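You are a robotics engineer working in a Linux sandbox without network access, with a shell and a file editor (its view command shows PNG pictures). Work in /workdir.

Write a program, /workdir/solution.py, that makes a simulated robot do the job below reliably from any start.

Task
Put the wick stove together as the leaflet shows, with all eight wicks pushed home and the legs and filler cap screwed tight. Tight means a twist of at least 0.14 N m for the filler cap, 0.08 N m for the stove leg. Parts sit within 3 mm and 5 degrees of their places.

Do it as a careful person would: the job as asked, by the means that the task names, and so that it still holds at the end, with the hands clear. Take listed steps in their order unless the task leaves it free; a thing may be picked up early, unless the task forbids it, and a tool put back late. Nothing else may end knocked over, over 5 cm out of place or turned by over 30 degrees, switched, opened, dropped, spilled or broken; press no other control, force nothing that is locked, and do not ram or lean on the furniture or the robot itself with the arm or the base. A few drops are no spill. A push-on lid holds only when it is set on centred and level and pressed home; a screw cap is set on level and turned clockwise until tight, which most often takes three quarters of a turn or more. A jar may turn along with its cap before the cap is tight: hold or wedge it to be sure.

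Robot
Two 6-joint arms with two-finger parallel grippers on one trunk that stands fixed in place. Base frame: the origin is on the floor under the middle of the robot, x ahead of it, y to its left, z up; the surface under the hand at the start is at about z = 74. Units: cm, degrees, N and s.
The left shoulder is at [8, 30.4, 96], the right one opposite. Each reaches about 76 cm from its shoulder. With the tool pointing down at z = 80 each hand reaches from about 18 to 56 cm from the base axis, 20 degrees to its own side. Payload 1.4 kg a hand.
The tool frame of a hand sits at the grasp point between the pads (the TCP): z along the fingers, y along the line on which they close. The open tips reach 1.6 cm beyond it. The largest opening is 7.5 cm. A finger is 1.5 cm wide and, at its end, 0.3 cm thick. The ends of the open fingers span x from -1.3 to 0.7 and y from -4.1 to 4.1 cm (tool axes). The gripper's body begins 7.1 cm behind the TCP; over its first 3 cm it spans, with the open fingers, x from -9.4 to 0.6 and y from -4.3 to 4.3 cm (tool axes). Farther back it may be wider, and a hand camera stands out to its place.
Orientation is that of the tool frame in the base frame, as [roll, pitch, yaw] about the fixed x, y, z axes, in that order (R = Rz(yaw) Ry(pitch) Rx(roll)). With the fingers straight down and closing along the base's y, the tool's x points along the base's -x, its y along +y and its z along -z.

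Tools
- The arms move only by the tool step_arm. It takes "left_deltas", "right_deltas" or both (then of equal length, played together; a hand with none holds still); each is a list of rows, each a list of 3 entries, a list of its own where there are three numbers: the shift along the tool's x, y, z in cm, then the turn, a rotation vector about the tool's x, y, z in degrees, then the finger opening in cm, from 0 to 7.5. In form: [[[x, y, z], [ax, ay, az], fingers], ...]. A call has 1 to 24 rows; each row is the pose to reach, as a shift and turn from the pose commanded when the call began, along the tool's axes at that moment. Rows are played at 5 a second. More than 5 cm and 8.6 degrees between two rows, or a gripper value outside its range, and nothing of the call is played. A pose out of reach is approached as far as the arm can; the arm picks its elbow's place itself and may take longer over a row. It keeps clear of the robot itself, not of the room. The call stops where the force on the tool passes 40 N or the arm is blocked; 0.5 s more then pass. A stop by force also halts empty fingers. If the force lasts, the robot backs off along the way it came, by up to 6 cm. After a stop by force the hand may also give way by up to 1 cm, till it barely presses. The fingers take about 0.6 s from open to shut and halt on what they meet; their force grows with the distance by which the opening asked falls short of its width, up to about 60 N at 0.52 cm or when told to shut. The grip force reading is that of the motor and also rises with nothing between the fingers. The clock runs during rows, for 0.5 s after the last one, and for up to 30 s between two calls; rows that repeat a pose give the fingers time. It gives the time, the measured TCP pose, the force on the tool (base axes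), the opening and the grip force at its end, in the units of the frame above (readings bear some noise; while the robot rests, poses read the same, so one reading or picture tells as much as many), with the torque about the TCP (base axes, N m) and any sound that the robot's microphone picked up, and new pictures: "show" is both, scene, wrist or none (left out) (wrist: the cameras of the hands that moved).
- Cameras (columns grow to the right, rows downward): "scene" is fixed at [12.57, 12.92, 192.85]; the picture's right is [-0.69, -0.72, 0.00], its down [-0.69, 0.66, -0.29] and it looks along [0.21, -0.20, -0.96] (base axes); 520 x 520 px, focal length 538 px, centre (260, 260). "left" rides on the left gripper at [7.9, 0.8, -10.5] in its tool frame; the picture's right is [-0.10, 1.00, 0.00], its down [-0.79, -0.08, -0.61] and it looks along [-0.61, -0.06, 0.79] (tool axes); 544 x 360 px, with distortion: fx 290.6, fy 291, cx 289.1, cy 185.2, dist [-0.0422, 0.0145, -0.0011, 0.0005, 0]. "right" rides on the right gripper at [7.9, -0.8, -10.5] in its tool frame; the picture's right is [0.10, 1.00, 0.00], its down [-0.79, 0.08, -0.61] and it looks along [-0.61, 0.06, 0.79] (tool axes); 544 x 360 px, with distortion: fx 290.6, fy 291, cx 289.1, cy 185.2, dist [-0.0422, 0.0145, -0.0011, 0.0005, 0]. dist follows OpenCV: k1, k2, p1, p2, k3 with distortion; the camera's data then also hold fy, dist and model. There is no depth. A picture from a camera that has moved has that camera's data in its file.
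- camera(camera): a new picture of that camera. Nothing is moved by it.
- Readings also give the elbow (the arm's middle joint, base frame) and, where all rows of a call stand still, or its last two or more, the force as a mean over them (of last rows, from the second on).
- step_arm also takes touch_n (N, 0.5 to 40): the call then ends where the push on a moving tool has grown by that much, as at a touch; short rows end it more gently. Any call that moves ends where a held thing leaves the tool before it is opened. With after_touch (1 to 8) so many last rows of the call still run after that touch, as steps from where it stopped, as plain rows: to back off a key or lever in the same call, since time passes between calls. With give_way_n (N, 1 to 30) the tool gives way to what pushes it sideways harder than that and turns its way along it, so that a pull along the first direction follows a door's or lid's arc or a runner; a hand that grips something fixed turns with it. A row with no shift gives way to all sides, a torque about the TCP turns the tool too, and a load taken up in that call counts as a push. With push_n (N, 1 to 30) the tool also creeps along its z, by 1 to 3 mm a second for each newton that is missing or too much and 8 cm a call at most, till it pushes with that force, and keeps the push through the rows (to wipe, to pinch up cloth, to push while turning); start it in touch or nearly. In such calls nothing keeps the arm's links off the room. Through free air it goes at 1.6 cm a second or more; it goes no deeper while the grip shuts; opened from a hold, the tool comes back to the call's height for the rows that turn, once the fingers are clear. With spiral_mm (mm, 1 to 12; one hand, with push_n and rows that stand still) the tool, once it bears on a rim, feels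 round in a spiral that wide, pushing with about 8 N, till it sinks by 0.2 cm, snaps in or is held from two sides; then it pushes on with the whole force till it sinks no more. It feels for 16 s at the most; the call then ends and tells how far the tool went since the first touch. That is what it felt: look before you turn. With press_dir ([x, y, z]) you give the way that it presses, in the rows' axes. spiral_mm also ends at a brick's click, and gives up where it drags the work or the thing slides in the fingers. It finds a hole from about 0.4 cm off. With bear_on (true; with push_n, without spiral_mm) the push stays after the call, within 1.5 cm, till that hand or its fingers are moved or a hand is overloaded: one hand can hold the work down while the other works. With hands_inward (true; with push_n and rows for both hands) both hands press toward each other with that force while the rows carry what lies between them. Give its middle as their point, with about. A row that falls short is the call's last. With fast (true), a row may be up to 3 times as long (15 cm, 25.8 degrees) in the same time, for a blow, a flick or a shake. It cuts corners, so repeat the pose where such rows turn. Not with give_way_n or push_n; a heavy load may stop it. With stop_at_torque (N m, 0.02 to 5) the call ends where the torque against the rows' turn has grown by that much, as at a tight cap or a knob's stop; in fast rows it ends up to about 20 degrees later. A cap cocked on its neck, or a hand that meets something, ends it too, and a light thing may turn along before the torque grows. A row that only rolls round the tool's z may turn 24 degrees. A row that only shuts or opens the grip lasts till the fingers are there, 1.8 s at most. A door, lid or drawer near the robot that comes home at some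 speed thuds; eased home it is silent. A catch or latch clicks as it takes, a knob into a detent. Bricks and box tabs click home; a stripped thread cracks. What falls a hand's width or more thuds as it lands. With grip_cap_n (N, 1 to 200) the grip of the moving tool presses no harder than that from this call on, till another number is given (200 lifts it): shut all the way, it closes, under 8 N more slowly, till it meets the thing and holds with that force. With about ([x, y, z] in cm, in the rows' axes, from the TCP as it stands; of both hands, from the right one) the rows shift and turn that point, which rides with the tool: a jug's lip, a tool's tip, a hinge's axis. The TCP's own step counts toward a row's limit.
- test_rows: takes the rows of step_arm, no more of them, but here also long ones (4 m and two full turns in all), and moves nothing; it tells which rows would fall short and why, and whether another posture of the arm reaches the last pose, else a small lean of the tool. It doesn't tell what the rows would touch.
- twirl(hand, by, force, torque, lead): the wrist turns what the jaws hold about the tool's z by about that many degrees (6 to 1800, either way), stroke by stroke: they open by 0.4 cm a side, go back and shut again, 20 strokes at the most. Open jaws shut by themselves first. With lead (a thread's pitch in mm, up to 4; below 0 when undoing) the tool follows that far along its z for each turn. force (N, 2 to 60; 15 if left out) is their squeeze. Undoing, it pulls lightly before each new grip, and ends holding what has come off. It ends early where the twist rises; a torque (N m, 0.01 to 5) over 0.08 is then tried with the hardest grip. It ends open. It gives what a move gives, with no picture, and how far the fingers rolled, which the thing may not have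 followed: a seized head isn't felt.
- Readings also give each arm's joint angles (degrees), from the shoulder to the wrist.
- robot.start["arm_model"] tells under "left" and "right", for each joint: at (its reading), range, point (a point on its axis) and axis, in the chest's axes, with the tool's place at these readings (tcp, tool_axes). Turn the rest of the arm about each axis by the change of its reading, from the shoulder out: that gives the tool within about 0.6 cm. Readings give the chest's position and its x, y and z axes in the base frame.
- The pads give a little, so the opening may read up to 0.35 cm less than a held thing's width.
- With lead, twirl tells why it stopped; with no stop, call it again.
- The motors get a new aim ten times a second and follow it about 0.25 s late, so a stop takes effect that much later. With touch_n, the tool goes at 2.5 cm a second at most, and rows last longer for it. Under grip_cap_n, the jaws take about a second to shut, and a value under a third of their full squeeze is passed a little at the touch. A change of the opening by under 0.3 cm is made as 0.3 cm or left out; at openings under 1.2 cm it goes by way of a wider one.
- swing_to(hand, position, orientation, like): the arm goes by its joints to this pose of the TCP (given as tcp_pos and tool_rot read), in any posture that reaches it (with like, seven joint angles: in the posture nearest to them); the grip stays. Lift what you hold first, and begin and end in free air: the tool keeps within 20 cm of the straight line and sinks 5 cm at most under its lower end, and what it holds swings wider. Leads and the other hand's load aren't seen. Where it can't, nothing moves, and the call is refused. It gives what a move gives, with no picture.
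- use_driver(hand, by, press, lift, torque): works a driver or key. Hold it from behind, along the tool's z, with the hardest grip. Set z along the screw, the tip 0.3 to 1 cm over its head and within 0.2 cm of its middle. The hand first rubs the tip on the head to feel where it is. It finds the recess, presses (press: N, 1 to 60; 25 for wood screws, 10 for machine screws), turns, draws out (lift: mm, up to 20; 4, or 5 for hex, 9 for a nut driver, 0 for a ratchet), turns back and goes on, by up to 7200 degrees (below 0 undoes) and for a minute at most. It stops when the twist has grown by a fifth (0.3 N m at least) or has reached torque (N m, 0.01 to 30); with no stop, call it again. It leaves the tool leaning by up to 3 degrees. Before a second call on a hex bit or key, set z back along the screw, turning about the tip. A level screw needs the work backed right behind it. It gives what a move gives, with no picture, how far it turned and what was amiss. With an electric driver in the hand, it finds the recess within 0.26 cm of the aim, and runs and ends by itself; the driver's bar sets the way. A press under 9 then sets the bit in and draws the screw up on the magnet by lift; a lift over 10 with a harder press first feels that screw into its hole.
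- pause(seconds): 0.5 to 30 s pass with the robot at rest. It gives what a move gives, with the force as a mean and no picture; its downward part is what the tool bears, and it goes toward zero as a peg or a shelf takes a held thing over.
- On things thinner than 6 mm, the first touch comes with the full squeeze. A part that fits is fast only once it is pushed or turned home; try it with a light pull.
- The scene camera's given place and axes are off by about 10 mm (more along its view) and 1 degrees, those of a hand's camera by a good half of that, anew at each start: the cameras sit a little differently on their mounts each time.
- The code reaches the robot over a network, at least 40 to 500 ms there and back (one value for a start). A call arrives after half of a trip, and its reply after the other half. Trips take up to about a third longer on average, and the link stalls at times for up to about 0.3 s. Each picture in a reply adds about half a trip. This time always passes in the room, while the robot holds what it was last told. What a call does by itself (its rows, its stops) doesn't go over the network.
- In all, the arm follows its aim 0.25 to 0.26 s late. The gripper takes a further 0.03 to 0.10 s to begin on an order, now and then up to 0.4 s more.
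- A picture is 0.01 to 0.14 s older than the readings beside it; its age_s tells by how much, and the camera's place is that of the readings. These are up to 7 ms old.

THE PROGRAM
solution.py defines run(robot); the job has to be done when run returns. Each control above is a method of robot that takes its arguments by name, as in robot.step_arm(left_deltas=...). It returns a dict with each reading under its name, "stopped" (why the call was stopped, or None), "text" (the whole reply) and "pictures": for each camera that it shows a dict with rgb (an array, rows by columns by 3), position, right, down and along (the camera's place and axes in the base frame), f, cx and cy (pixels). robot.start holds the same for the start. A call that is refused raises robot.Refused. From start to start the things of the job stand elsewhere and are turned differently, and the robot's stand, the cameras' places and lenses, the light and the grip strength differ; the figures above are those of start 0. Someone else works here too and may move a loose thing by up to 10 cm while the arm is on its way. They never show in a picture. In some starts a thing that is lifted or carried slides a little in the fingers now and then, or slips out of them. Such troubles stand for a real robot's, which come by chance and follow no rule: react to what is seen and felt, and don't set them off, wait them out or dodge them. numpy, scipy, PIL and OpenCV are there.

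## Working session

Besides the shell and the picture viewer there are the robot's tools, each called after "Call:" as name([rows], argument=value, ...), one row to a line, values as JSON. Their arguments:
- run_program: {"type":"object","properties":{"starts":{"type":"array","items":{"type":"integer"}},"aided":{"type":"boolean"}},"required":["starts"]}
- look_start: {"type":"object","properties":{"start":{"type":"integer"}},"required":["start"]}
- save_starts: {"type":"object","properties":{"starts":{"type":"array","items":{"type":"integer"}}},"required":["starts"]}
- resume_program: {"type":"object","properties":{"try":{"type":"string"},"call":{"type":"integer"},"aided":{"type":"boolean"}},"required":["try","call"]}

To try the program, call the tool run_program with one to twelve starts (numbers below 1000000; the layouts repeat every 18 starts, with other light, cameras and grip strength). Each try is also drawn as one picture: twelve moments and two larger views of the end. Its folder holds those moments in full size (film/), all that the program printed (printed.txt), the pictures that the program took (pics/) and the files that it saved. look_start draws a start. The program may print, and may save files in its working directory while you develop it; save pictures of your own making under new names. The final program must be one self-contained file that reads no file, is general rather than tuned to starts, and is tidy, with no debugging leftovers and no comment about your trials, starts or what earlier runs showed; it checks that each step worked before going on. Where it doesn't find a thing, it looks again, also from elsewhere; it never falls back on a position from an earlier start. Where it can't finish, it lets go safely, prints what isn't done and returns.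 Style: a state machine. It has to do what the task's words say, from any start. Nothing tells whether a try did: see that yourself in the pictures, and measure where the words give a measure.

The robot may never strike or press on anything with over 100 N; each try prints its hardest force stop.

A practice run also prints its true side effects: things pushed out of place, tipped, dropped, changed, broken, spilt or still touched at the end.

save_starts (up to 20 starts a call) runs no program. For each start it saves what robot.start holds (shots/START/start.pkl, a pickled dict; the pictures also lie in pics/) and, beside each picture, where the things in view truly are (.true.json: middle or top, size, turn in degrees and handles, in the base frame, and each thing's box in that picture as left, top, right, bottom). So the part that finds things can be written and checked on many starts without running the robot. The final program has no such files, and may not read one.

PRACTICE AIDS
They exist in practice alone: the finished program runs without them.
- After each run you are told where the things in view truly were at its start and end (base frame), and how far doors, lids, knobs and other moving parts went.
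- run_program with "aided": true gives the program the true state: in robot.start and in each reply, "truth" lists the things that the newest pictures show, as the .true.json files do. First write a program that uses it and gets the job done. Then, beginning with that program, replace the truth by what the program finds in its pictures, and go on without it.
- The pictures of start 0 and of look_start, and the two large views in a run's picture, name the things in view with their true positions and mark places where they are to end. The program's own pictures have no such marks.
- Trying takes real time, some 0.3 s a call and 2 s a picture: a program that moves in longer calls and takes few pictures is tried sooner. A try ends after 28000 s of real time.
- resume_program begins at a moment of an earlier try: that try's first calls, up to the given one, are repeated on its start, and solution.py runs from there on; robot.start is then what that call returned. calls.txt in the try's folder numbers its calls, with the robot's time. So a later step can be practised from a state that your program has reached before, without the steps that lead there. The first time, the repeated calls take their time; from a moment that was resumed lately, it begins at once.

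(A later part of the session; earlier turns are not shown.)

```bash
cd /workdir && cat src/50_handling.py
```

```text
# ---------------------------------------------------------------------------------------------
# Picking up, steering and screwing
# ---------------------------------------------------------------------------------------------


STOPOVER = 12.0  # the price of putting a thing down to grip it anew
STROKE = 130  # the longest turn of the hand in screwing
HANDY_TANK = 47.0  # how far ahead the tank may stand for all its seats to be in easy reach
SLIDING = (1.2, 0.25, 1.2, 1.5, 20.0, 1.5)  # how a thing may shift and turn between the pads
HOVER, PROBE = 0.5, 0.7  # how far above a tight spot a thing is lined up, and how deep it is tried
PECKS = [(0.0, 0)] + [(radius, angle) for radius in (0.22, 0.44) for angle in (0, 180, 60, 240, 120, 300)]


class Plan:
    """Which hand takes a thing how, and the thing's poses (of all that are alike) at both ends."""

    def __init__(self, thing, starts, goals):
        """The cheapest of the ways to hold the thing that both ends have in common."""
        self.thing, self.price, self.direct = thing, np.inf, True
        self.depth, self.turned, self.setbacks = None, 0, 0  # how far the thing has got
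        for hand, grip in filter(goals.get, starts):
            (first, start), (last, goal) = starts[hand, grip], goals[hand, grip]
            if first + last + grip.cost < self.price:
                self.hand, self.grip, self.start, self.goal = hand, grip, start, goal
                self.price = first + last + grip.cost


def offset(kind, T, goal):
    """How far a part's foot is from a goal: sideways, upwards, and in degrees."""
    off = inverse(goal) @ T
    angle = tilt(off) if kind.round else min(gap(off, turn)[1] for turn in kind.turns)
    return norm(off[:2, 3]), off[2, 3], angle


def drawn_back(tool, by):
    """A tool pose moved as steeply up as may be at right angles to the fingers' closing."""
    return shifted(tool, by * unit(UP - tool[:3, 1] * np.clip(tool[2, 1], -0.6, 0.6)))


def ready_pose(kind, grip, T):
    """From where the tool comes to a grip: from above or, for a wall, from before the part's mouth."""
    tool, free = T @ grip.T, kind.height - grip.T[2, 3] + 2.9
    if grip.width < 0.5:
        return shifted(tool, free * T[:3, 2])
    return drawn_back(tool, free if tilt(T) < 45 else kind.lying[2, 3] + 2.6)


class Worker(Looker):
    """The room, with the skills that all steps share."""

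    def __init__(self, link):
        super().__init__(link)
        self.work_site = None  # points that the watching hand must see, and tool poses that it must leave free
        self.shunned = []  # hands and grips that have failed

    # Planning

    def plan(self, things, goal, seat=None):
        """The first move on the cheapest way to bring one of the things to the goal, which may be a seat."""
        kind = things[0].kind
        holds = list(itertools.product(self.hands, kind.grips))
        goals = self.ways(things[0], goal, holds, seat.entry if seat else 3.0, seat)
        best = self.first_move({t: self.ways(t, t.T, holds, self.lift_for(t)) for t in things}, holds, goals)
        for thing in things:
            if best.price == np.inf:
                rough = self.ways(thing, thing.T, itertools.product(self.hands, kind.rough_grips), 3.0)
                handiest = sorted(rough, key=lambda hold: rough[hold][0] + hold[1].cost)[:8]
                best = self.first_move({thing: rough}, holds + handiest, goals)
        if best.price == np.inf:
            things[0].lost = True
            raise Trouble(f"no hand can bring the {kind.name} to its place")
        return best

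    def first_move(self, starts, holds, goals):
        """The best plan from the things' starts, straight to the goal or by way of one or two stopovers."""
        plans, some = [Plan(thing, start, goals) for thing, start in starts.items()], next(iter(starts))
        if any(starts.values()) and min(plan.price for plan in plans) > STOPOVER + 5:
            stops = [(self.ways(some, T, holds, 3.0), price) for T, price in self.stopovers(some.kind)]
            last = [price + Plan(None, stop, goals).price for stop, price in stops]
            for (stop, price), direct in zip(stops, last):
                onward = min([direct] + [price + Plan(None, stop, b).price + end for (b, _), end in zip(stops, last)])
                for thing, start in starts.items():
                    plans.append(Plan(thing, start, stop))
                    plans[-1].price, plans[-1].direct = plans[-1].price + onward, False
        return min(plans, key=lambda plan: plan.price)

    def place_aside(self, plan):
        """The handiest pose in which the held thing can be put down."""
        options = [(extra + price, goal) for T, extra in self.stopovers(plan.thing.kind)
                   for price, goal in self.ways(plan.thing, T, [(plan.hand, plan.grip)], 3.0).values()]
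        return min(options, key=lambda option: option[0])[1] if options else None

    def ways(self, thing, T, holds, rise, seat=None):
        """For each hand and grip that can hold the thing at a pose: a price, and the best of all poses alike."""
        ways, poses = {}, thing.kind.alike(T)
        for hand, grip in holds:
            best = np.inf
            for bound, k in sorted((strain(hand, P @ grip.T, grip.rough), k) for k, P in enumerate(poses)):
                price = self.price(hand, thing, grip, poses[k], rise, seat) if bound < best else np.inf
                if price < best:
                    best, ways[hand, grip] = price, (price, poses[k])
        return ways

    def price(self, hand, thing, grip, T, rise, seat):
        """How awkward and cramped it is to hold the thing so and raise it, and to see and swing it on a seat."""
        tools = [drawn_back(T @ grip.T, height) for height in (0, rise / 2, rise)]
        if tilt(T) > 45 and abs(tools[0][2, 1]) > 0.2 and thing.kind.round:
            return np.inf
        tools += [ready_pose(thing.kind, grip, T)] * bool(tilt(T) > 45)
        price = max(strain(hand, tool, grip.rough) for tool in tools) + 8 * self.shunned.count((hand, grip))
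        if price < np.inf:
            room = self.clearance(hand, tools, grip.opening, [thing], other_arm=False, snug=grip.rough)
            price += max(0, 4 - 4 * room, 5 - 15 * room) if room > (-0.3 if grip.rough else 0.1) else np.inf
        if seat:
            price += 6 * max(0, T[2, 3] + 3.5 - apply(tools[0], hand.mount[:3, 3])[2])
        if price < np.inf and seat and seat.torque:
            low, high = self.swing(hand, thing, tools[0], T[:3, 3], grip.opening, 15)
            price += 3 * (STROKE / (high - low) - 1) if high - low >= 30 else np.inf
            price += 10 * self.hidden(hand, tools[0], apply(raised(T, 2), thing.kind.halo), [thing])
        return price

    def free_spots(self, radius, count):
        """Level places on and between the boards with nothing near them, handy for both arms first."""
        front = max(board.place[0] for board in self.boards) - 15 + radius
        places = self.ground(self.tank.place, self.tank.place[0] - front, 8, 32)[::5, ::5].reshape(-1, 3)
        rings = [polar(r, a, 0.7) for r in np.arange(0, radius + 3.1, 1.0) for a in range(0, 360, 20)]
        probes = places[:, None] + rings
        free = self.distance(probes.reshape(-1, 3), self.standing()).reshape(len(places), -1).min(1) > 0.6
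        places = places[free & (np.ptp(self.level(probes), axis=1) == 0)]
        reach = np.max([np.abs(norm((places - arm_root(hand.side))[:, :2]) - 40) for hand in self.hands], 0)
        spots = []
        for place in places[np.argsort(reach)]:
            if len(spots) < count and all(norm(place - spot) > 8 for spot in spots):
                spots.append(place)
        return spots

    def stopovers(self, kind):
        """Poses in which a part may be put down for a new grip, each with its price."""
        spots = self.free_spots(kind.radius, 5) if kind is not WICK else []
        stands = [(spot, STOPOVER) for spot in spots]
        if kind is REST:
            stands += [(apply(self.tank.T, polar(8.7, a + b, RING_FOOT + 0.33)), 1.5 * STOPOVER)
                       for a in (0, 120, 240) for b in (-28, 28)]
        stops = [(pose(spot, rot_z(a)), price) for spot, price in stands for a in range(0, 1 if kind.round else 180, 30)]
        if kind.rough_grips and any(tilt(thing.T) > 45 for thing in self.loose(kind)) or kind is WICK:
            stops += [(pose(spot, rot_z(a)) @ kind.lying, 1.2 * STOPOVER)
                      for spot in self.free_spots(max(kind.radius, kind.height / 2), 4)
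                      for a in range(0, 180 if kind.reversible else 360, 45)]
        return stops

    def swing(self, hand, thing, tool, axis, opening, step):
        """The angles between which the tool can swing round an upright axis, at most a stroke apart."""
        def free(angle):
            T = about(axis, rot_z(angle)) @ tool
            return (strain(hand, T) < np.inf
                    and self.clearance(hand, [T], opening, [thing], other_arm=False) > 0.15)

        ends, ways = {-step: 0, step: 0}, [-step, step]
        while ways and ends[step] - ends[-step] + step <= STROKE:
            way = ways.pop(0)
            if free(ends[way] + way):
                ends[way] += way
                ways.append(way)
        return ends[-step], ends[step]

    def on_stove(self, thing):
        return norm((thing.place - self.tank.place)[:2]) < 10

    def lift_for(self, thing):
        """How far a thing must come up to be free of what it stands in."""
        if self.on_stove(thing):
            return max(3.0, 1.0 + max(t.place[2] + t.kind.height for t in self.things if t.fitted) - thing.place[2])
        return 4.5 if thing.kind in (WICK, LEG) else 3.0

    # Picking up and letting go

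    def make_way(self, hand, tools):
        """Parks the other hand unless it is well clear of this one at the tool poses."""
        other = self.other(hand)
        balls = np.stack([arm_balls(hand.side, T, WIDEST) for T in tools])
        if arms_apart(balls, arm_balls(other.side, other.tool, other.opening)) < 4:
            self.park(other)

    def move(self, hand, goal, within=0.3):
        """Travels to the goal, and has the other hand make way if need be."""
        self.make_way(hand, [goal])
        path = self.route(hand, goal)
        if path is None:
            self.park(self.other(hand))
        self.travel(hand, goal, within, path)

    def locate(self, plan):
        """Looks at the thing from just above, or else from near there, till its pose is sure."""
        thing, hand, grip = plan.thing, plan.hand, plan.grip
        thing.T, hand.asked, misses = plan.start, grip.opening, 0
        self.make_way(hand, [thing.T @ grip.T])
        for _ in range(4):
            self.move(hand, self.vantage(hand, thing, ready_pose(thing.kind, grip, thing.T), 0.4 * misses))
            before = thing.T
            if not self.look_at(thing, hand):
                thing.T, misses = before, misses + 1
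            elif np.dot(gap(before @ grip.T, thing.T @ grip.T), (1, 0.15)) < 0.7:
                return
            if misses == 2:
                thing.lost = True
                self.blanks.append((thing.kind, thing.middle))
                raise Trouble(f"the {thing.kind.name} is not where it was")

    def grasp(self, plan):
        thing, hand, grip = plan.thing, plan.hand, plan.grip
        above, tool = ready_pose(thing.kind, grip, thing.T), thing.T @ grip.T
        if hand.joints_for(tool)[1] < -2 or self.clearance(hand, [tool], grip.opening, [thing], snug=True) < -0.5:
            raise Trouble(f"the {thing.kind.name} cannot be gripped that way")
        if gap(hand.tool, above)[0] > 1.5:
            hand.asked += 1.2 * (self.clearance(hand, [tool], grip.opening + 1.2, [thing]) > 0.2)
            self.move(hand, above)
        hand.glide([between(above, tool, 0.15), tool], 1.0, 0.15)
        width = hand.grip(0)
        if not max(0.05, grip.width - 0.45) < width < grip.width + grip.slack + 0.45:
            thing.lost = True
            raise Trouble(f"the fingers missed the {thing.kind.name}")
        thing.T = tool @ grip.hold
        hand.load, hand.hold, hand.held_width = thing, inverse(hand.tool) @ thing.T, width
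        hand.hold[1, 3], hand.sure_hold = grip.hold[1, 3], hand.hold

    def let_go(self, hand, opening, rise):
        here, hand.load = hand.tool, None
        hand.follow([here])
        hand.grip(opening)
        if gap(hand.aim, hand.read)[0] > 0.5:
            hand.aim = hand.read
        hand.follow([raised(here, rise)], 1.5)

    def put_down(self, plan):
        """Sets the held thing down on a level surface."""
        hand, thing, tool = plan.hand, plan.thing, plan.goal @ plan.grip.T
        self.move(hand, drawn_back(tool, 4.5 if thing.kind is WICK else 2.5))
        match([hand.shot()], [thing], [0.4, 0.05, 0.4, 1, 5, 5], 0.75, 6, hand.tool, 14,
              others=self.scenery(hand, [thing]))
        hand.hold = inverse(hand.tool) @ thing.T
        down = (tool @ hand.hold)[:3, :3] @ plan.goal[2, :3]
        goal = pose(plan.goal[:3, 3], turn_onto(unit(down), UP) @ (tool @ hand.hold)[:3, :3])
        hand.glide([raised(goal @ inverse(hand.hold), 0.8)], 1.0, 0.2)
        hand.follow([raised(goal @ inverse(hand.hold), -0.35)], step=0.4, rest=1)
        self.let_go(hand, plan.grip.opening, 3.5)
        thing.T = goal

    def way_in(self):
        """How far the tank should come nearer, without passing the table's edge."""
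        return self.tank.place[0] - max(HANDY_TANK, self.table_edge() + 11)

    def draw_tank_near(self):
        """Pulls a far tank in by its neck, as far as the way is free."""
        tank, rim = self.tank, np.array([polar(10, a, 0.8) for a in range(90, 271, 10)])

        def run(angle):
            steps = np.arange(0.0, self.way_in(), 0.5)
            gaps = [self.distance(tank.place + rim + polar(d, angle), self.standing([tank])).min() for d in steps]
            return 0.5 * len(list(itertools.takewhile(lambda room: room > min(0.7, gaps[0] - 0.1), gaps)))

        angle = max((180, 172, 188, 164, 196), key=run)
        if run(angle) < 3:
            return
        neck, way = Thing(TANK_NECK, tank.T @ pose(NECK - UP)), polar(run(angle), angle)
        holds = list(itertools.product(self.hands, TANK_NECK.grips))
        self.things.remove(tank)
        plan = Plan(neck, *(self.ways(neck, T, holds, 3.0) for T in (neck.T, shifted(neck.T, way))))
        self.things.append(tank)
        if plan.price < np.inf:
            hand, tool = plan.hand, plan.start @ plan.grip.T
            hand.asked = plan.grip.opening
            self.move(hand, raised(tool, 3.0))
            self.follow_stove(hand)
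            tool = shifted(tool, apply(tank.T, NECK - UP) - neck.place)
            hand.glide([raised(tool, 2.0), tool], 1.0, 0.15)
            hand.grip(0)
            before = hand.tool
            hand.follow([shifted(tool, way)], 0.8, rest=2)
            tank.T = shifted(tank.T, (hand.tool - before)[:3, 3] * (1, 1, 0))
            self.let_go(hand, plan.grip.opening, 5.0)
            self.find_stove(hand)

    # Steering by eye

    def watch(self, hand, anew=False):
        """Sets the other hand to see the work from the side, across the line of sight from this hand."""
        watcher, (points, tools) = self.other(hand), self.work_site
        middle, distance = points.mean(0), 20 + 0.7 * np.ptp(points, axis=0).max()
        balls = np.stack([arm_balls(hand.side, T, hand.opening + 2) for T in tools])
        eye = apply(tools[0], hand.mount[:3, 3])

        def cost(T):
            room = arms_apart(balls, arm_balls(watcher.side, T, WIDEST))
            camera = apply(T, watcher.mount[:3, 3])
            crossing = abs(sind(heading(middle - camera) - heading(middle - eye)))
            clutter = np.mean(self.leaflet.cast(camera, unit(points - camera))[1] == PAPER)
            stale = anew and gap(T, watcher.tool)[0] < 8
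            return 6 * (1 - crossing) + max(0, 7 - room) + 4 * clutter + 3 * stale if room > 4 else np.inf

        watcher.asked = WIDEST
        views = self.viewpoints(watcher, points, [hand.load], distance, 50, cost)
        best = list(itertools.islice(views, 1))
        if anew or not best or np.dot(gap(best[0], watcher.tool), (1, 0.15)) > 9 or cost(watcher.tool) > cost(best[0]) + 1:
            self.go_to_any(watcher, itertools.chain(best, views))

    def two_views(self, hand):
        """Shots of the work from the hand and from the watching hand, set right by the stove."""
        own = self.anchored(hand)[0]
        for loose in (1.0, 1.5, 2.0):
            side, anchored = self.anchored(self.other(hand), loose)
            if anchored:
                return [own, side]
            self.watch(hand, anew=True)
        raise Trouble("the stove is not where it was")

    def sight(self, thing, hand):
        """Where the cameras see a thing in or under a hand, in relation to the stove; None if they do not."""
        shots = self.two_views(hand)
        tool = shots[0].T @ inverse(hand.mount)
        others = [t for t in self.things if t.shape and t is not thing] + gripper_bodies(tool, hand.opening)
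        lean, pivot = (1.5, pose(tool[:3, 3])) if hand.load else (0.5, pose(thing.middle))
        usual = np.array([0.25, 0.25, 0.25, lean, lean, FLAT if thing.kind.round else 1.5])
        last, sure = (tool @ hand.hold, tool @ hand.sure_hold) if hand.load else (thing.T, thing.T)
        ahead = unit(tool[:3, 3] - shots[0].eye)
        guesses = [(0.85, shifted(sure, d * ahead), usual, pivot, 1) for d in (0, -0.55, 0.55, -1.1, 1.1)]
        guesses += [(0.72, last, usual, pivot, 3), (0.6, last, 3.5 * usual, pivot, 3)]
        guesses += [(0.6, last, SLIDING, tool, 12)] * bool(hand.load)
        best, seen, slid = 0.0, None, False
        for k, (enough, T, spread, frame, tries) in enumerate(guesses):
            if best > enough:
                break
            body, near = Body(thing.shape, T), spread is usual
            outcome = match(shots, [body], spread, 0.7, tries, frame, (8, 0) if near else (28, 10), others=others)
            if outcome.good(max(0.45, best + (0.04 if near else 0.1)), 5 if hand.load and near else 12):
                best, seen, slid = outcome.agreement, body.T, k > 0
        if seen is not None and hand.load:
            hand.hold = inverse(tool) @ seen
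            hand.sure_hold = hand.hold if slid else hand.sure_hold
            thing.T = hand.tool @ hand.hold
        return seen

    def pose_to_bring(self, hand, goal):
        """Looks at the held thing. Gives the tool pose that brings it to the goal, and the way left."""
        thing = hand.load
        seen = self.sight(thing, hand)
        hand.check_load()
        if seen is None:
            raise Trouble(f"the {thing.kind.name} is not seen in the fingers")
        if thing.kind.round:
            goal = pose(goal[:3, 3], turn_onto(seen[:3, 2], goal[:3, 2]) @ seen[:3, :3])
        return goal @ inverse(seen) @ hand.tool, offset(thing.kind, seen, goal)

    def steer(self, hand, goal, within):
        """Brings the held thing to the goal by eye. Gives the tool's pose for that."""
        for _ in range(4):
            tool, (aside, height, angle) = self.pose_to_bring(hand, goal)
            if aside < within and abs(height) < 0.6 and angle < 1.5:
                break
            hand.glide([raised(tool, max(0, min(height, 0.8))), tool], 1.0, 0.15)
        hand.settle(tool, 0.15)
        return tool

    def thread(self, hand, mouth, depth):
        """Brings the held thing past a tight spot, which it meets at the pose mouth, a depth above its seat.

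        A thing that catches there is lifted and tried a little aside. Gives the tool's pose at the mouth.
        """
        unsure = heading(mouth[:3, 3] - apply(self.other(hand).tool, self.other(hand).mount[:3, 3]))
        allowed = 0.27 + max(0.0, PROBE - depth)
        for radius, angle in PECKS:
            aim = shifted(mouth, polar(radius, unsure + angle))
            deep = raised(self.steer(hand, raised(aim, HOVER), 0.2), -HOVER - PROBE)
            self.feel_in(hand, deep, allowed)
            for harder in (False, True):
                if harder:
                    hand.settle(hand.braced(raised(deep, -0.4)), 0.15, 0.3)
                short = hand.tool[2, 3] - deep[2, 3]
                upright, (aside, height, lean) = self.pose_to_bring(hand, raised(mouth, -PROBE))
                if short < allowed and aside < 0.6 and height + hand.load.kind.radius * sind(lean) < allowed + 0.15:
                    return raised(upright, PROBE)
                if height > PROBE - 0.05 or aside > 0.6:
                    break
            hand.follow([raised(deep, PROBE + HOVER + 0.2)], 1.0)
        raise Trouble(f"the {hand.load.kind.name} does not go in")

    @staticmethod
    def feel_in(hand, deep, allowed):
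        """Lowers the tool to a pose. A short thing that stays too high is rubbed round in widening circles."""
        hand.settle(deep, 0.15, 0.3)
        pressed = hand.braced(deep)
        for radius in (0.3, 0.45, 0.6):
            if hand.load.kind.height < 8 and hand.tool[2, 3] > deep[2, 3] + allowed + 0.05:
                hand.rub(pressed, radius)

    @staticmethod
    def lower(hand, end, beyond):
        """Lets the held thing down to the tool pose, and tells what is left of the way."""
        hand.follow([raised(end, -beyond)], step=0.5, rest=1, touch_n=16)
        hand.check_load()
        return hand.tool[2, 3] - end[2, 3]

    @staticmethod
    def push_home(hand, depth):
        """Works the held thing down a tube, with a wiggle against binding. Tells what is left of the depth."""
        end, left = raised(hand.tool, -depth), [np.inf, np.inf, depth]
        while True:
            stopped = hand.settle(hand.braced(raised(end, max(left[-1] - 1.5, -0.7))), 0.3)
            left.append(hand.tool[2, 3] - end[2, 3])
            home = left[-1] < 0.1 and left[-2] < 0.8 or left[-2] < 0.4
            if stopped or home or hand.force[2] > 28 or left[-4] - left[-1] < 0.15:
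                return left[-1]

    # Screwing

    def screw(self, hand, thing, grip, torque):
        """Turns the held thing clockwise, stroke by stroke, till fresh grips turn it no further."""
        start, axis = raised(thing.T @ grip.T, -0.15), thing.place
        low, high = self.swing(hand, thing, start, axis, grip.opening, 5)
        hand.load, stops = None, 0

        def arc(a, b, tool=start):
            return [about(axis, rot_z(x)) @ tool for x in np.linspace(a, b, 16)[1:]]

        hand.follow(arc(0, low, raised(hand.tool, -0.3)), stop_at_torque=2 * torque)
        angle = heading((hand.tool @ inverse(start))[:3, 0])
        total = -angle
        for _ in range(2200 // max(30, int(high - low))):
            hand.grip(grip.opening)
            back = min(high, max(angle, low + 45)) if stops else high
            hand.follow(arc(angle, back), turn=24, fast=True)
            hand.grip(0)
            quick = total + back - low < 900 and not stops
            stopped = hand.follow(arc(back, low), turn=18 if quick else 4 if stops else 8, fast=quick,
                                  stop_at_torque=torque * (2 if stops else 1))
            if abs(hand.opening - grip.width) > 0.45 or stopped and "torque" not in stopped:
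                raise Trouble(f"the fingers lost the {thing.kind.name}")
            angle = heading((hand.tool @ inverse(start))[:3, 0])
            total, stops = total + back - angle, stops + 1 if stopped else 0
            if stops >= 3 and back - angle < 30:
                return total
        hand.load, hand.hold = thing, grip.hold
        raise Trouble(f"the {thing.kind.name} does not come tight")
```

```bash
cd /workdir && cat src/60_assembly.py src/30_hands.py
```

```text
# ---------------------------------------------------------------------------------------------
# The assembly, as a state machine
# ---------------------------------------------------------------------------------------------

PATIENCE = 7  # how often things may go wrong on the way to one seat


class Seat:
    """A part's place on the tank, and the way into it as heights above that place.

    mouths: where the part meets a tight spot. set_on: where it stands before it is pushed or screwed home.
    """

    def __init__(self, kind, T, mouths, set_on=0.0, torque=0.0):
        self.kind, self.T, self.mouths, self.set_on, self.torque = kind, T, mouths, set_on, torque
        self.entry, self.thing = mouths[0] + 1.7, None


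def leaflet_seats():
    """All seats, in the order of the leaflet."""
    def at(point, z):
        return pose((point[0], point[1], z))

    return ([Seat(CAP, at(NECK, TANK_TOP), [1.05], 0.48, 0.25)]
            + [Seat(WICK, at(tube, WICK_FOOT), [8.0], 6.5) for tube in TUBES]
            + [Seat(NARROW, pose(7.5 * UP), [4.9, 2.5]), Seat(SPREADER, pose(13.95 * UP), [0.65]),
               Seat(WIDE, pose(6.45 * UP), [10.0, 5.95, 3.55]), Seat(CASING, pose(5.55 * UP), [10.7, 0.85])]
            + [Seat(LEG, at(stud, TANK_TOP), [1.18], 0.33, 0.15) for stud in STUDS]
            + [Seat(RING, pose(RING_FOOT * UP), [1.1])]
            + [Seat(REST, raised(slot, RING_FOOT + 0.33), [0.86]) for slot in SLOTS])


class Assembly(Worker):
    """Each state is a method that returns the next state, or raises Trouble."""

    def __init__(self, link):
        super().__init__(link)
        self.seats, self.seat, self.job, self.troubles = leaflet_seats(), None, None, 0
        self.surveyed = False

    def open_seats(self):
        return [seat for seat in self.seats if seat.thing is None]

    def goal(self, height=0.0):
        """The pose of the part in hand, a height above its seat."""
        return raised(self.tank.T @ self.job.in_tank, height)

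    def start(self):
        self.survey()
        self.surveyed, self.troubles = True, 0
        return self.arrange

    def arrange(self):
        """Brings a far tank within reach, after moving any part that stands in its way."""
        self.job = None
        if self.way_in() < 3:
            return self.choose
        track = [Thing(TANK, shifted(self.tank.T, (-d, 0, 0))) for d in np.linspace(2, self.way_in(), 3)]
        for thing in [t for kind in COUNTS for t in self.loose(kind)]:
            if self.level(thing.place) == TABLE and norm((track[-1].place - thing.place)[:2]) < 10.7 + thing.kind.radius:
                self.things += track
                spots = self.free_spots(thing.kind.radius, 1)
                del self.things[-len(track):]
                if spots and self.troubles < 3:
                    self.job = self.plan([thing], pose(spots[0]))
                    self.job.direct = False
                    return self.pick_up
        self.draw_tank_near()
        return self.choose

    def choose(self):
        """Takes the next seat of the leaflet; of several alike, the farthest."""
        self.job, self.troubles = None, 0
        if not self.open_seats():
            return self.finish
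        alike = [seat for seat in self.open_seats() if seat.kind is self.open_seats()[0].kind]
        source = np.mean([t.place for t in self.loose(alike[0].kind)] or [self.tank.place], 0)
        shoulder = arm_root(self.nearest_hand(source).side)
        self.seat = max(alike, key=lambda seat: norm(apply(self.tank.T, seat.T[:3, 3]) - shoulder))
        return self.fetch

    def fetch(self):
        seat, self.job = self.seat, None
        if not self.loose(seat.kind):
            self.search(seat.kind, self.tank.place, self.homes(seat.kind))
        things = sorted(self.loose(seat.kind), key=lambda thing: norm(thing.place - self.tank.place))
        things = things[:1 if self.on_stove(things[0]) else 3]
        self.job = self.plan(things, self.tank.T @ seat.T, seat)
        self.job.in_tank = inverse(self.tank.T) @ self.job.goal
        return self.pick_up

    def pick_up(self):
        job = self.job
        self.locate(job)
        self.grasp(job)
        job.hand.glide([drawn_back(job.hand.tool, self.lift_for(job.thing))], 1.5, 1.0)
        return self.carry if job.direct else self.stop_over

    def stop_over(self):
        self.put_down(self.job)
        return self.fetch if self.seat else self.arrange

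    def carry(self):
        seat, hand = self.seat, self.job.hand
        tools = [self.goal(height) @ inverse(hand.hold) for height in (seat.mouths[-1], seat.entry + 1, 0)]
        if seat.torque:
            tools += [about(self.goal()[:3, 3], rot_z(a)) @ tools[-1] for a in (-65, -30, 30, 65)]
        part = np.vstack([seat.kind.hull[::1 + len(seat.kind.hull) // 12], seat.kind.halo])
        marks = apply(self.tank.T, [polar(7, a, max(7, seat.T[2, 3])) for a in range(0, 360, 60)])
        self.work_site = np.vstack([apply(self.goal(seat.mouths[-1] + HOVER), part), marks]), tools
        self.move(hand, self.goal(seat.entry) @ inverse(hand.hold))
        self.watch(hand, anew=self.job.setbacks > 0)
        return self.insert

    def insert(self):
        """Brings the part past each tight spot, and lets it down."""
        seat, job, hand = self.seat, self.job, self.job.hand
        for height, lower in zip(seat.mouths, [h + HOVER for h in seat.mouths[1:]] + [seat.set_on]):
            tool = raised(self.thread(hand, self.goal(height), height - seat.set_on), lower - height)
            left = self.lower(hand, tool, 0.25 * (lower == seat.set_on))
            if left > 0.45 and seat.kind is not WICK:
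                raise Trouble(f"the {seat.kind.name} does not go down")
        job.thing.T, job.depth = tool @ hand.hold, seat.set_on + left
        return self.fasten if seat.torque else self.press if seat.set_on else self.release

    def press(self):
        self.job.depth = max(0, self.push_home(self.job.hand, self.job.depth))
        self.job.hand.check_load()
        if self.job.depth > 3.5:
            raise Trouble(f"the {self.seat.kind.name} has gone past its tube")
        return self.release

    def fasten(self):
        self.job.turned += self.screw(self.job.hand, self.job.thing, self.job.grip, self.seat.torque)
        self.job.depth = 0
        return self.release

    def release(self):
        job = self.job
        self.let_go(job.hand, job.grip.opening, job.thing.kind.height - job.grip.T[2, 3] + 3.2)
        job.thing.T = self.goal()
        return self.inspect

    def inspect(self):
        """Makes sure that the part sits where it belongs. One that came tight after many turns does."""
        seat, job, thing = self.seat, self.job, self.job.thing
        self.follow_stove(self.other(job.hand))
        if job.turned < 600 and not self.sits_right():
            self.watch(job.hand, anew=True)
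            if not self.sits_right():
                raise Trouble(f"the {seat.kind.name} does not sit right")
        thing.T, thing.fitted, seat.thing = self.goal(), True, thing
        return self.choose

    def sits_right(self):
        seat, job, thing = self.seat, self.job, self.job.thing
        thing.T = self.goal(job.depth or 0.0)
        seen = self.sight(thing, job.hand)
        thing.lost = seen is None
        if thing.lost:
            return False
        aside, height, lean = offset(seat.kind, seen, self.goal())
        thing.T, job.depth = seen, max(0.0, height) if seat.set_on and aside < 1.0 else None
        return aside < 0.6 and height + seat.kind.radius * sind(lean) < 0.4 and lean < 6

    def regrip(self):
        """Takes hold again of a part that is on its seat but not yet home."""
        job = self.job
        self.move(job.hand, ready_pose(self.seat.kind, job.grip, self.goal(job.depth)))
        self.follow_stove(job.hand)
        job.thing.T = self.goal(job.depth)
        self.grasp(job)
        return self.fasten if self.seat.torque else self.press

    def recover(self):
        """Gets the hands free of what went wrong, finds what was lost, and takes the step up again."""
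        job = self.job
        if not self.surveyed:
            return self.start
        if job and job.hand.load:
            return self.try_again
        if job:
            self.let_go(job.hand, job.grip.opening, 4.0)
        if job and norm((job.hand.tool[:3, 3] - self.tank.place)[:2]) < 15:
            self.follow_stove(self.other(job.hand))
        if job and job.depth is not None and job.thing.lost:
            self.sits_right()
        if job and job.depth is not None and self.seat.set_on and not job.thing.lost:
            return self.regrip
        self.job = None
        for thing in [t for t in self.things if t.lost]:
            self.things.remove(thing)
            self.search(thing.kind, thing.middle, [thing.T, self.settled(thing), *self.homes(thing.kind)])
        return self.fetch if self.seat else self.arrange

    def try_again(self):
        """Lifts the part in hand off the stove for a new try. After the second, it is put down for another grip."""
        job = self.job
        job.setbacks, job.depth = job.setbacks + 1, None
        if job.direct and self.on_stove(job.thing):
            rise = self.goal(self.seat.entry)[2, 3] - job.thing.place[2]
            job.hand.follow([raised(job.hand.tool, max(0, rise))], 1.0)
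            self.follow_stove(self.other(job.hand))
        if job.setbacks > 1 and self.divert():
            self.shunned.append((job.hand, job.grip))
        return self.carry if job.direct else self.stop_over

    def divert(self):
        """Sends the part in hand to a free place instead of its goal, if there is one."""
        goal = self.place_aside(self.job)
        if goal is not None:
            self.job.goal, self.job.direct = goal, False
        return goal is not None

    def give_up(self):
        """Puts down what is held, where that can be done."""
        if self.job and self.job.hand.load:
            if not self.divert():
                self.job.goal = self.job.start
            self.put_down(self.job)
        return self.finish

    def finish(self):
        for hand in self.hands:
            if hand.load or hand.asked == 0:
                self.let_go(hand, hand.opening + 1.5, 4.0)
        for hand in sorted(self.hands, key=lambda hand: -norm(hand.tool[:3, 3] - (45, 0, TABLE))):
            self.park(hand)

    def work(self, state):
        while state:
            try:
                state = state()
            except (Trouble, ValueError, cv2.error) as trouble:
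                print(f"{state.__name__}: {trouble}")
                self.troubles += 1
                ways_on = [self.recover] * PATIENCE + [self.give_up, self.give_up, self.finish, self.finish, None]
                state = ways_on[self.troubles - 1]
        left = [seat.kind.name for seat in self.open_seats()]
        print("Not fitted: " + ", ".join(left) if left else "The stove is put together.")


def run(robot):
    assembly = Assembly(Link(robot))
    assembly.work(assembly.start)
# ---------------------------------------------------------------------------------------------
# The hands
# ---------------------------------------------------------------------------------------------


class Trouble(Exception):
    """A step did not work out."""


class Link:
    """The robot, and the newest of its readings."""

    def __init__(self, robot):
        self.robot, self.state = robot, dict(robot.start)

    def call(self, control, **arguments):
        try:
            reply = getattr(self.robot, control)(**arguments)
        except self.robot.Refused as refusal:
            raise Trouble(f"{control} was refused: {refusal}") from refusal
        self.state.update(reply)
        return reply

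    def picture(self, camera):
        return self.call("camera", camera=camera)["pictures"][camera]


WRIST_GIVE = 0.026  # degrees by which a wrist joint yields for each N cm

# An arm's errors: six joint offsets, the sag of three joints, and the tool's shift and turn.
USUAL_ERRORS = np.array([0, 0, 0, 0, 0, 0, 0.3, 0.15, 0.35, 0.1, 0, -0.2, 0, 0, 0], float)
ERROR_SPREAD = np.array([1, 1.2, 0.9, 2, 1.6, 1.6, 0.7, 0.25, 0.25, 0.15, 0.12, 0.15, 0.3, 0.3, 0.3])


def true_pose(side, read, errors):
    """Where the tool is when it reads as given."""
    q = backward(side, read)[0]
    out = norm((np.vstack([arm_points(side, q), read[:3, 3]]) - arm_root(side))[:, :2])
    hand = 0.6 * out[3] + 0.4 * out[4]
    levers = np.array([(out[1] + out[2] + 2 * hand) / 100 - 1,
                       (0.3 * out[2] + 0.7 * hand - out[1]) / 25 - 1, (hand - out[2]) / 10])
    bent = q + errors[:6] + np.r_[0, errors[6:9] * levers, 0, 0]
    return forward(side, bent) @ inverse(forward(side, q)) @ read @ pose(errors[9:12], from_rotvec(errors[12:]))


TRUNK = Solid([(6, y, 0, 7.2, 80, 99.6) for y in (-30, 30)], [((-15, -43.8, 81.8), (17.2, 43.8, 85.7))])
BEAM = Thing(Kind("beam", Shape().box(*TRUNK.boxes[0], FINGER), TRUNK), pose((0.3, 0, 0.3)))
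HAND_CORNERS = np.array([(6.9, 0, -11.8, 2.3), (-4.4, 0, -16.6, 3.6), (0, 0, 0, 3.2)]
                        + [(x, y, -5.7, 1.7) for x in (-1.0, -7.7) for y in (-4.2, 4.2)])


def trunk_gap(T):
    """How far a hand at this pose is from where the robot guards its own trunk."""
    if T[0, 3] > 40:
        return 9.0
    return (TRUNK.distance(apply(T, HAND_CORNERS[:, :3])) - HAND_CORNERS[:, 3]).min()


def line(A, B, step=1.0, turn=4.0):
    """Poses along the straight way from A to B, without A."""
    distance, angle = gap(A, B)
    count = int(max(1, np.ceil(distance / step), np.ceil(angle / turn)))
    return [between(A, B, k / count) for k in range(1, count + 1)]


class Hand:
    """One arm with its gripper and camera. It is steered by true poses, not by readings."""

    def __init__(self, link, side):
        self.link, self.side = link, side
        self.errors = USUAL_ERRORS.copy()
        self.mount = inverse(self.read) @ stated_camera(link.state["pictures"][side])
        self.aim, self.asked = self.read, WIDEST
        self.load, self.held_width = None, 0.0
        self.hold, self.sure_hold = None, None  # the load's pose in the tool: as last seen, and since it last slid

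    @property
    def read(self):
        turn = Rotation.from_euler("xyz", self.link.state[self.side + "_tool_rot"], degrees=True)
        return pose(self.link.state[self.side + "_tcp_pos"], turn.as_matrix())

    @property
    def tool(self):
        return true_pose(self.side, self.read, self.errors)

    @property
    def opening(self):
        return self.link.state[self.side + "_opening"]

    @property
    def force(self):
        return np.array(self.link.state[self.side + "_force"])

    def reading_for(self, T):
        read = T
        for _ in range(2):
            read = T @ inverse(true_pose(self.side, read, self.errors)) @ read
        return read

    def joints_for(self, T):
        read = self.reading_for(T)
        q, leeway = backward(self.side, read)
        return q, min(leeway, 4 * trunk_gap(read))

    def pose_for(self, q):
        return true_pose(self.side, forward(self.side, q), self.errors)

    def braced(self, T):
        """The pose to aim at so that the soft wrist holds the tool at T against the present push."""
        q = backward(self.side, T)[0]
        there = forward(self.side, q)
        levers = np.degrees([(forward(self.side, q + step) - there)[2, 3] for step in np.eye(6)[3:]])
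        give = WRIST_GIVE * np.clip(self.force[2], 0, 20) * np.r_[0, 0, 0, levers]
        return forward(self.side, q - give) @ inverse(there) @ T

    def shot(self):
        picture, tool = self.link.picture(self.side), self.tool
        shot = Shot(picture, tool @ self.mount, gripper_bodies(tool, self.opening))
        shot.taken = self, self.read, self.opening
        return shot

    def send(self, aims, **options):
        rows = []
        for aim in aims:
            delta = inverse(self.aim) @ aim
            rows.append([delta[:3, 3].tolist(), to_rotvec(delta).tolist(), float(min(self.asked, WIDEST))])
        reply = self.link.call("step_arm", **{self.side + "_deltas": rows}, **options)
        self.aim = self.read if reply["stopped"] else aims[-1]
        if self.load:
            self.load.T = self.tool @ self.hold
        return reply["stopped"]

    def follow(self, path, step=4.0, turn=8.0, rest=0, **options):
        """Runs through the poses, at most a step and a turn in a row. Tells why it stopped."""
        fine = [self.aim]
        for T in path:
            fine += line(fine[-1], self.reading_for(T), step / 4, turn / 4)
        aims = [self.aim]
        for here, ahead in zip(fine[1:], fine[2:]):
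            distance, angle = gap(aims[-1], ahead)
            if distance > step or angle > turn:
                aims.append(here)
        aims = aims[1:] + [fine[-1]] * (1 + rest)
        for first in range(0, len(aims), 24):
            stopped = self.send(aims[first:first + 24], **options)
            if stopped:
                return stopped
        return None

    def settle(self, T, size=0.25, step=2.0):
        """Shakes the joints' friction off with a level wiggle that dies away on the pose."""
        aim, way = self.reading_for(T), polar(size, bearing(self.side, T[:3, 3]) + 40)
        approach = line(self.aim, aim, step)[:-1]
        return self.send(approach + [shifted(aim, share * way) for share in (1, -0.8, 0.55, -0.3, 0.1, 0)])

    def rub(self, T, radius):
        """Goes once round a level circle about the pose, and ends on the pose."""
        aim = self.reading_for(T)
        self.send([shifted(aim, polar(radius, angle)) for angle in range(0, 451, 30)] + [aim, aim])

    def glide(self, path, step=4.0, within=0.3):
        """Runs through free air and comes to rest on the last pose."""
        stopped = self.follow(path, step, rest=1)
        for attempt in range(3):
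            self.check_load()
            distance, angle = gap(self.tool, path[-1])
            if not stopped and distance < within and angle < 6 * within:
                return
            if attempt or distance > 1:
                self.aim = self.read
            if stopped or distance > 3 or angle > 8:
                raise Trouble(f"the {self.side} arm was held up")
            stopped = self.settle(path[-1])

    def grip(self, opening, **options):
        self.asked = float(np.clip(opening, 0, WIDEST))
        self.send([self.aim], **options)
        return self.opening

    def check_load(self):
        if self.load and self.opening < 0.5 * self.held_width:
            thing, self.load = self.load, None
            thing.lost = True
            raise Trouble(f"the {thing.kind.name} slipped out of the fingers")

    def find_mount(self, shots):
        """Finds how the camera sits on the gripper, from the open fingers in its pictures."""
        views = [shot.from_pose(self.mount, ()) for shot in shots]
        *fingers, palm = gripper_bodies(np.eye(4), WIDEST)
        outcome = match(views, fingers, [0.45, 0.45, 0.45, 0.4, 0.4, 0.4], 0.8, 8, pose(self.mount[:3, 3]),
                        others=[palm], jump=24, reaches=(10, 6, 4, 3, 2, 2))
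        if outcome.good(0.6):
            self.mount = inverse(outcome.motion) @ self.mount
        return outcome.good(0.6)


def reposed(shot):
    """A shot, with its camera placed by what is now known of the arm."""
    hand, read, opening = shot.taken
    tool = true_pose(hand.side, read, hand.errors)
    return shot.from_pose(tool @ hand.mount, gripper_bodies(tool, opening))


def calibrate(hands, sightings, tank):
    """Finds the arms' errors and the tank's pose from (hand, reading, tank in its camera)."""
    def unpack(x):
        errors = dict(zip(hands, USUAL_ERRORS + x[3:].reshape(2, -1) * ERROR_SPREAD))
        return tank @ pose((x[0], x[1], 0), rot_z(x[2])), errors

    def misfit(x):
        T, errors = unpack(x)
        parts = [x[:3] / (3, 3, 6), x[3:]]
        for hand, read, seen in sightings:
            off = inverse(raised(T, 8)) @ true_pose(hand.side, read, errors[hand]) @ hand.mount @ seen
            parts += [apply(off, 8 * UP) / 0.15, to_rotvec(off) / 0.3]
        return np.concatenate(parts)

    start = np.zeros(3 + 2 * len(USUAL_ERRORS))
    T, errors = unpack(least_squares(misfit, start, loss="soft_l1", f_scale=2, max_nfev=12, ftol=1e-3).x)
    for hand in hands:
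        hand.errors = errors[hand]
    return T
```

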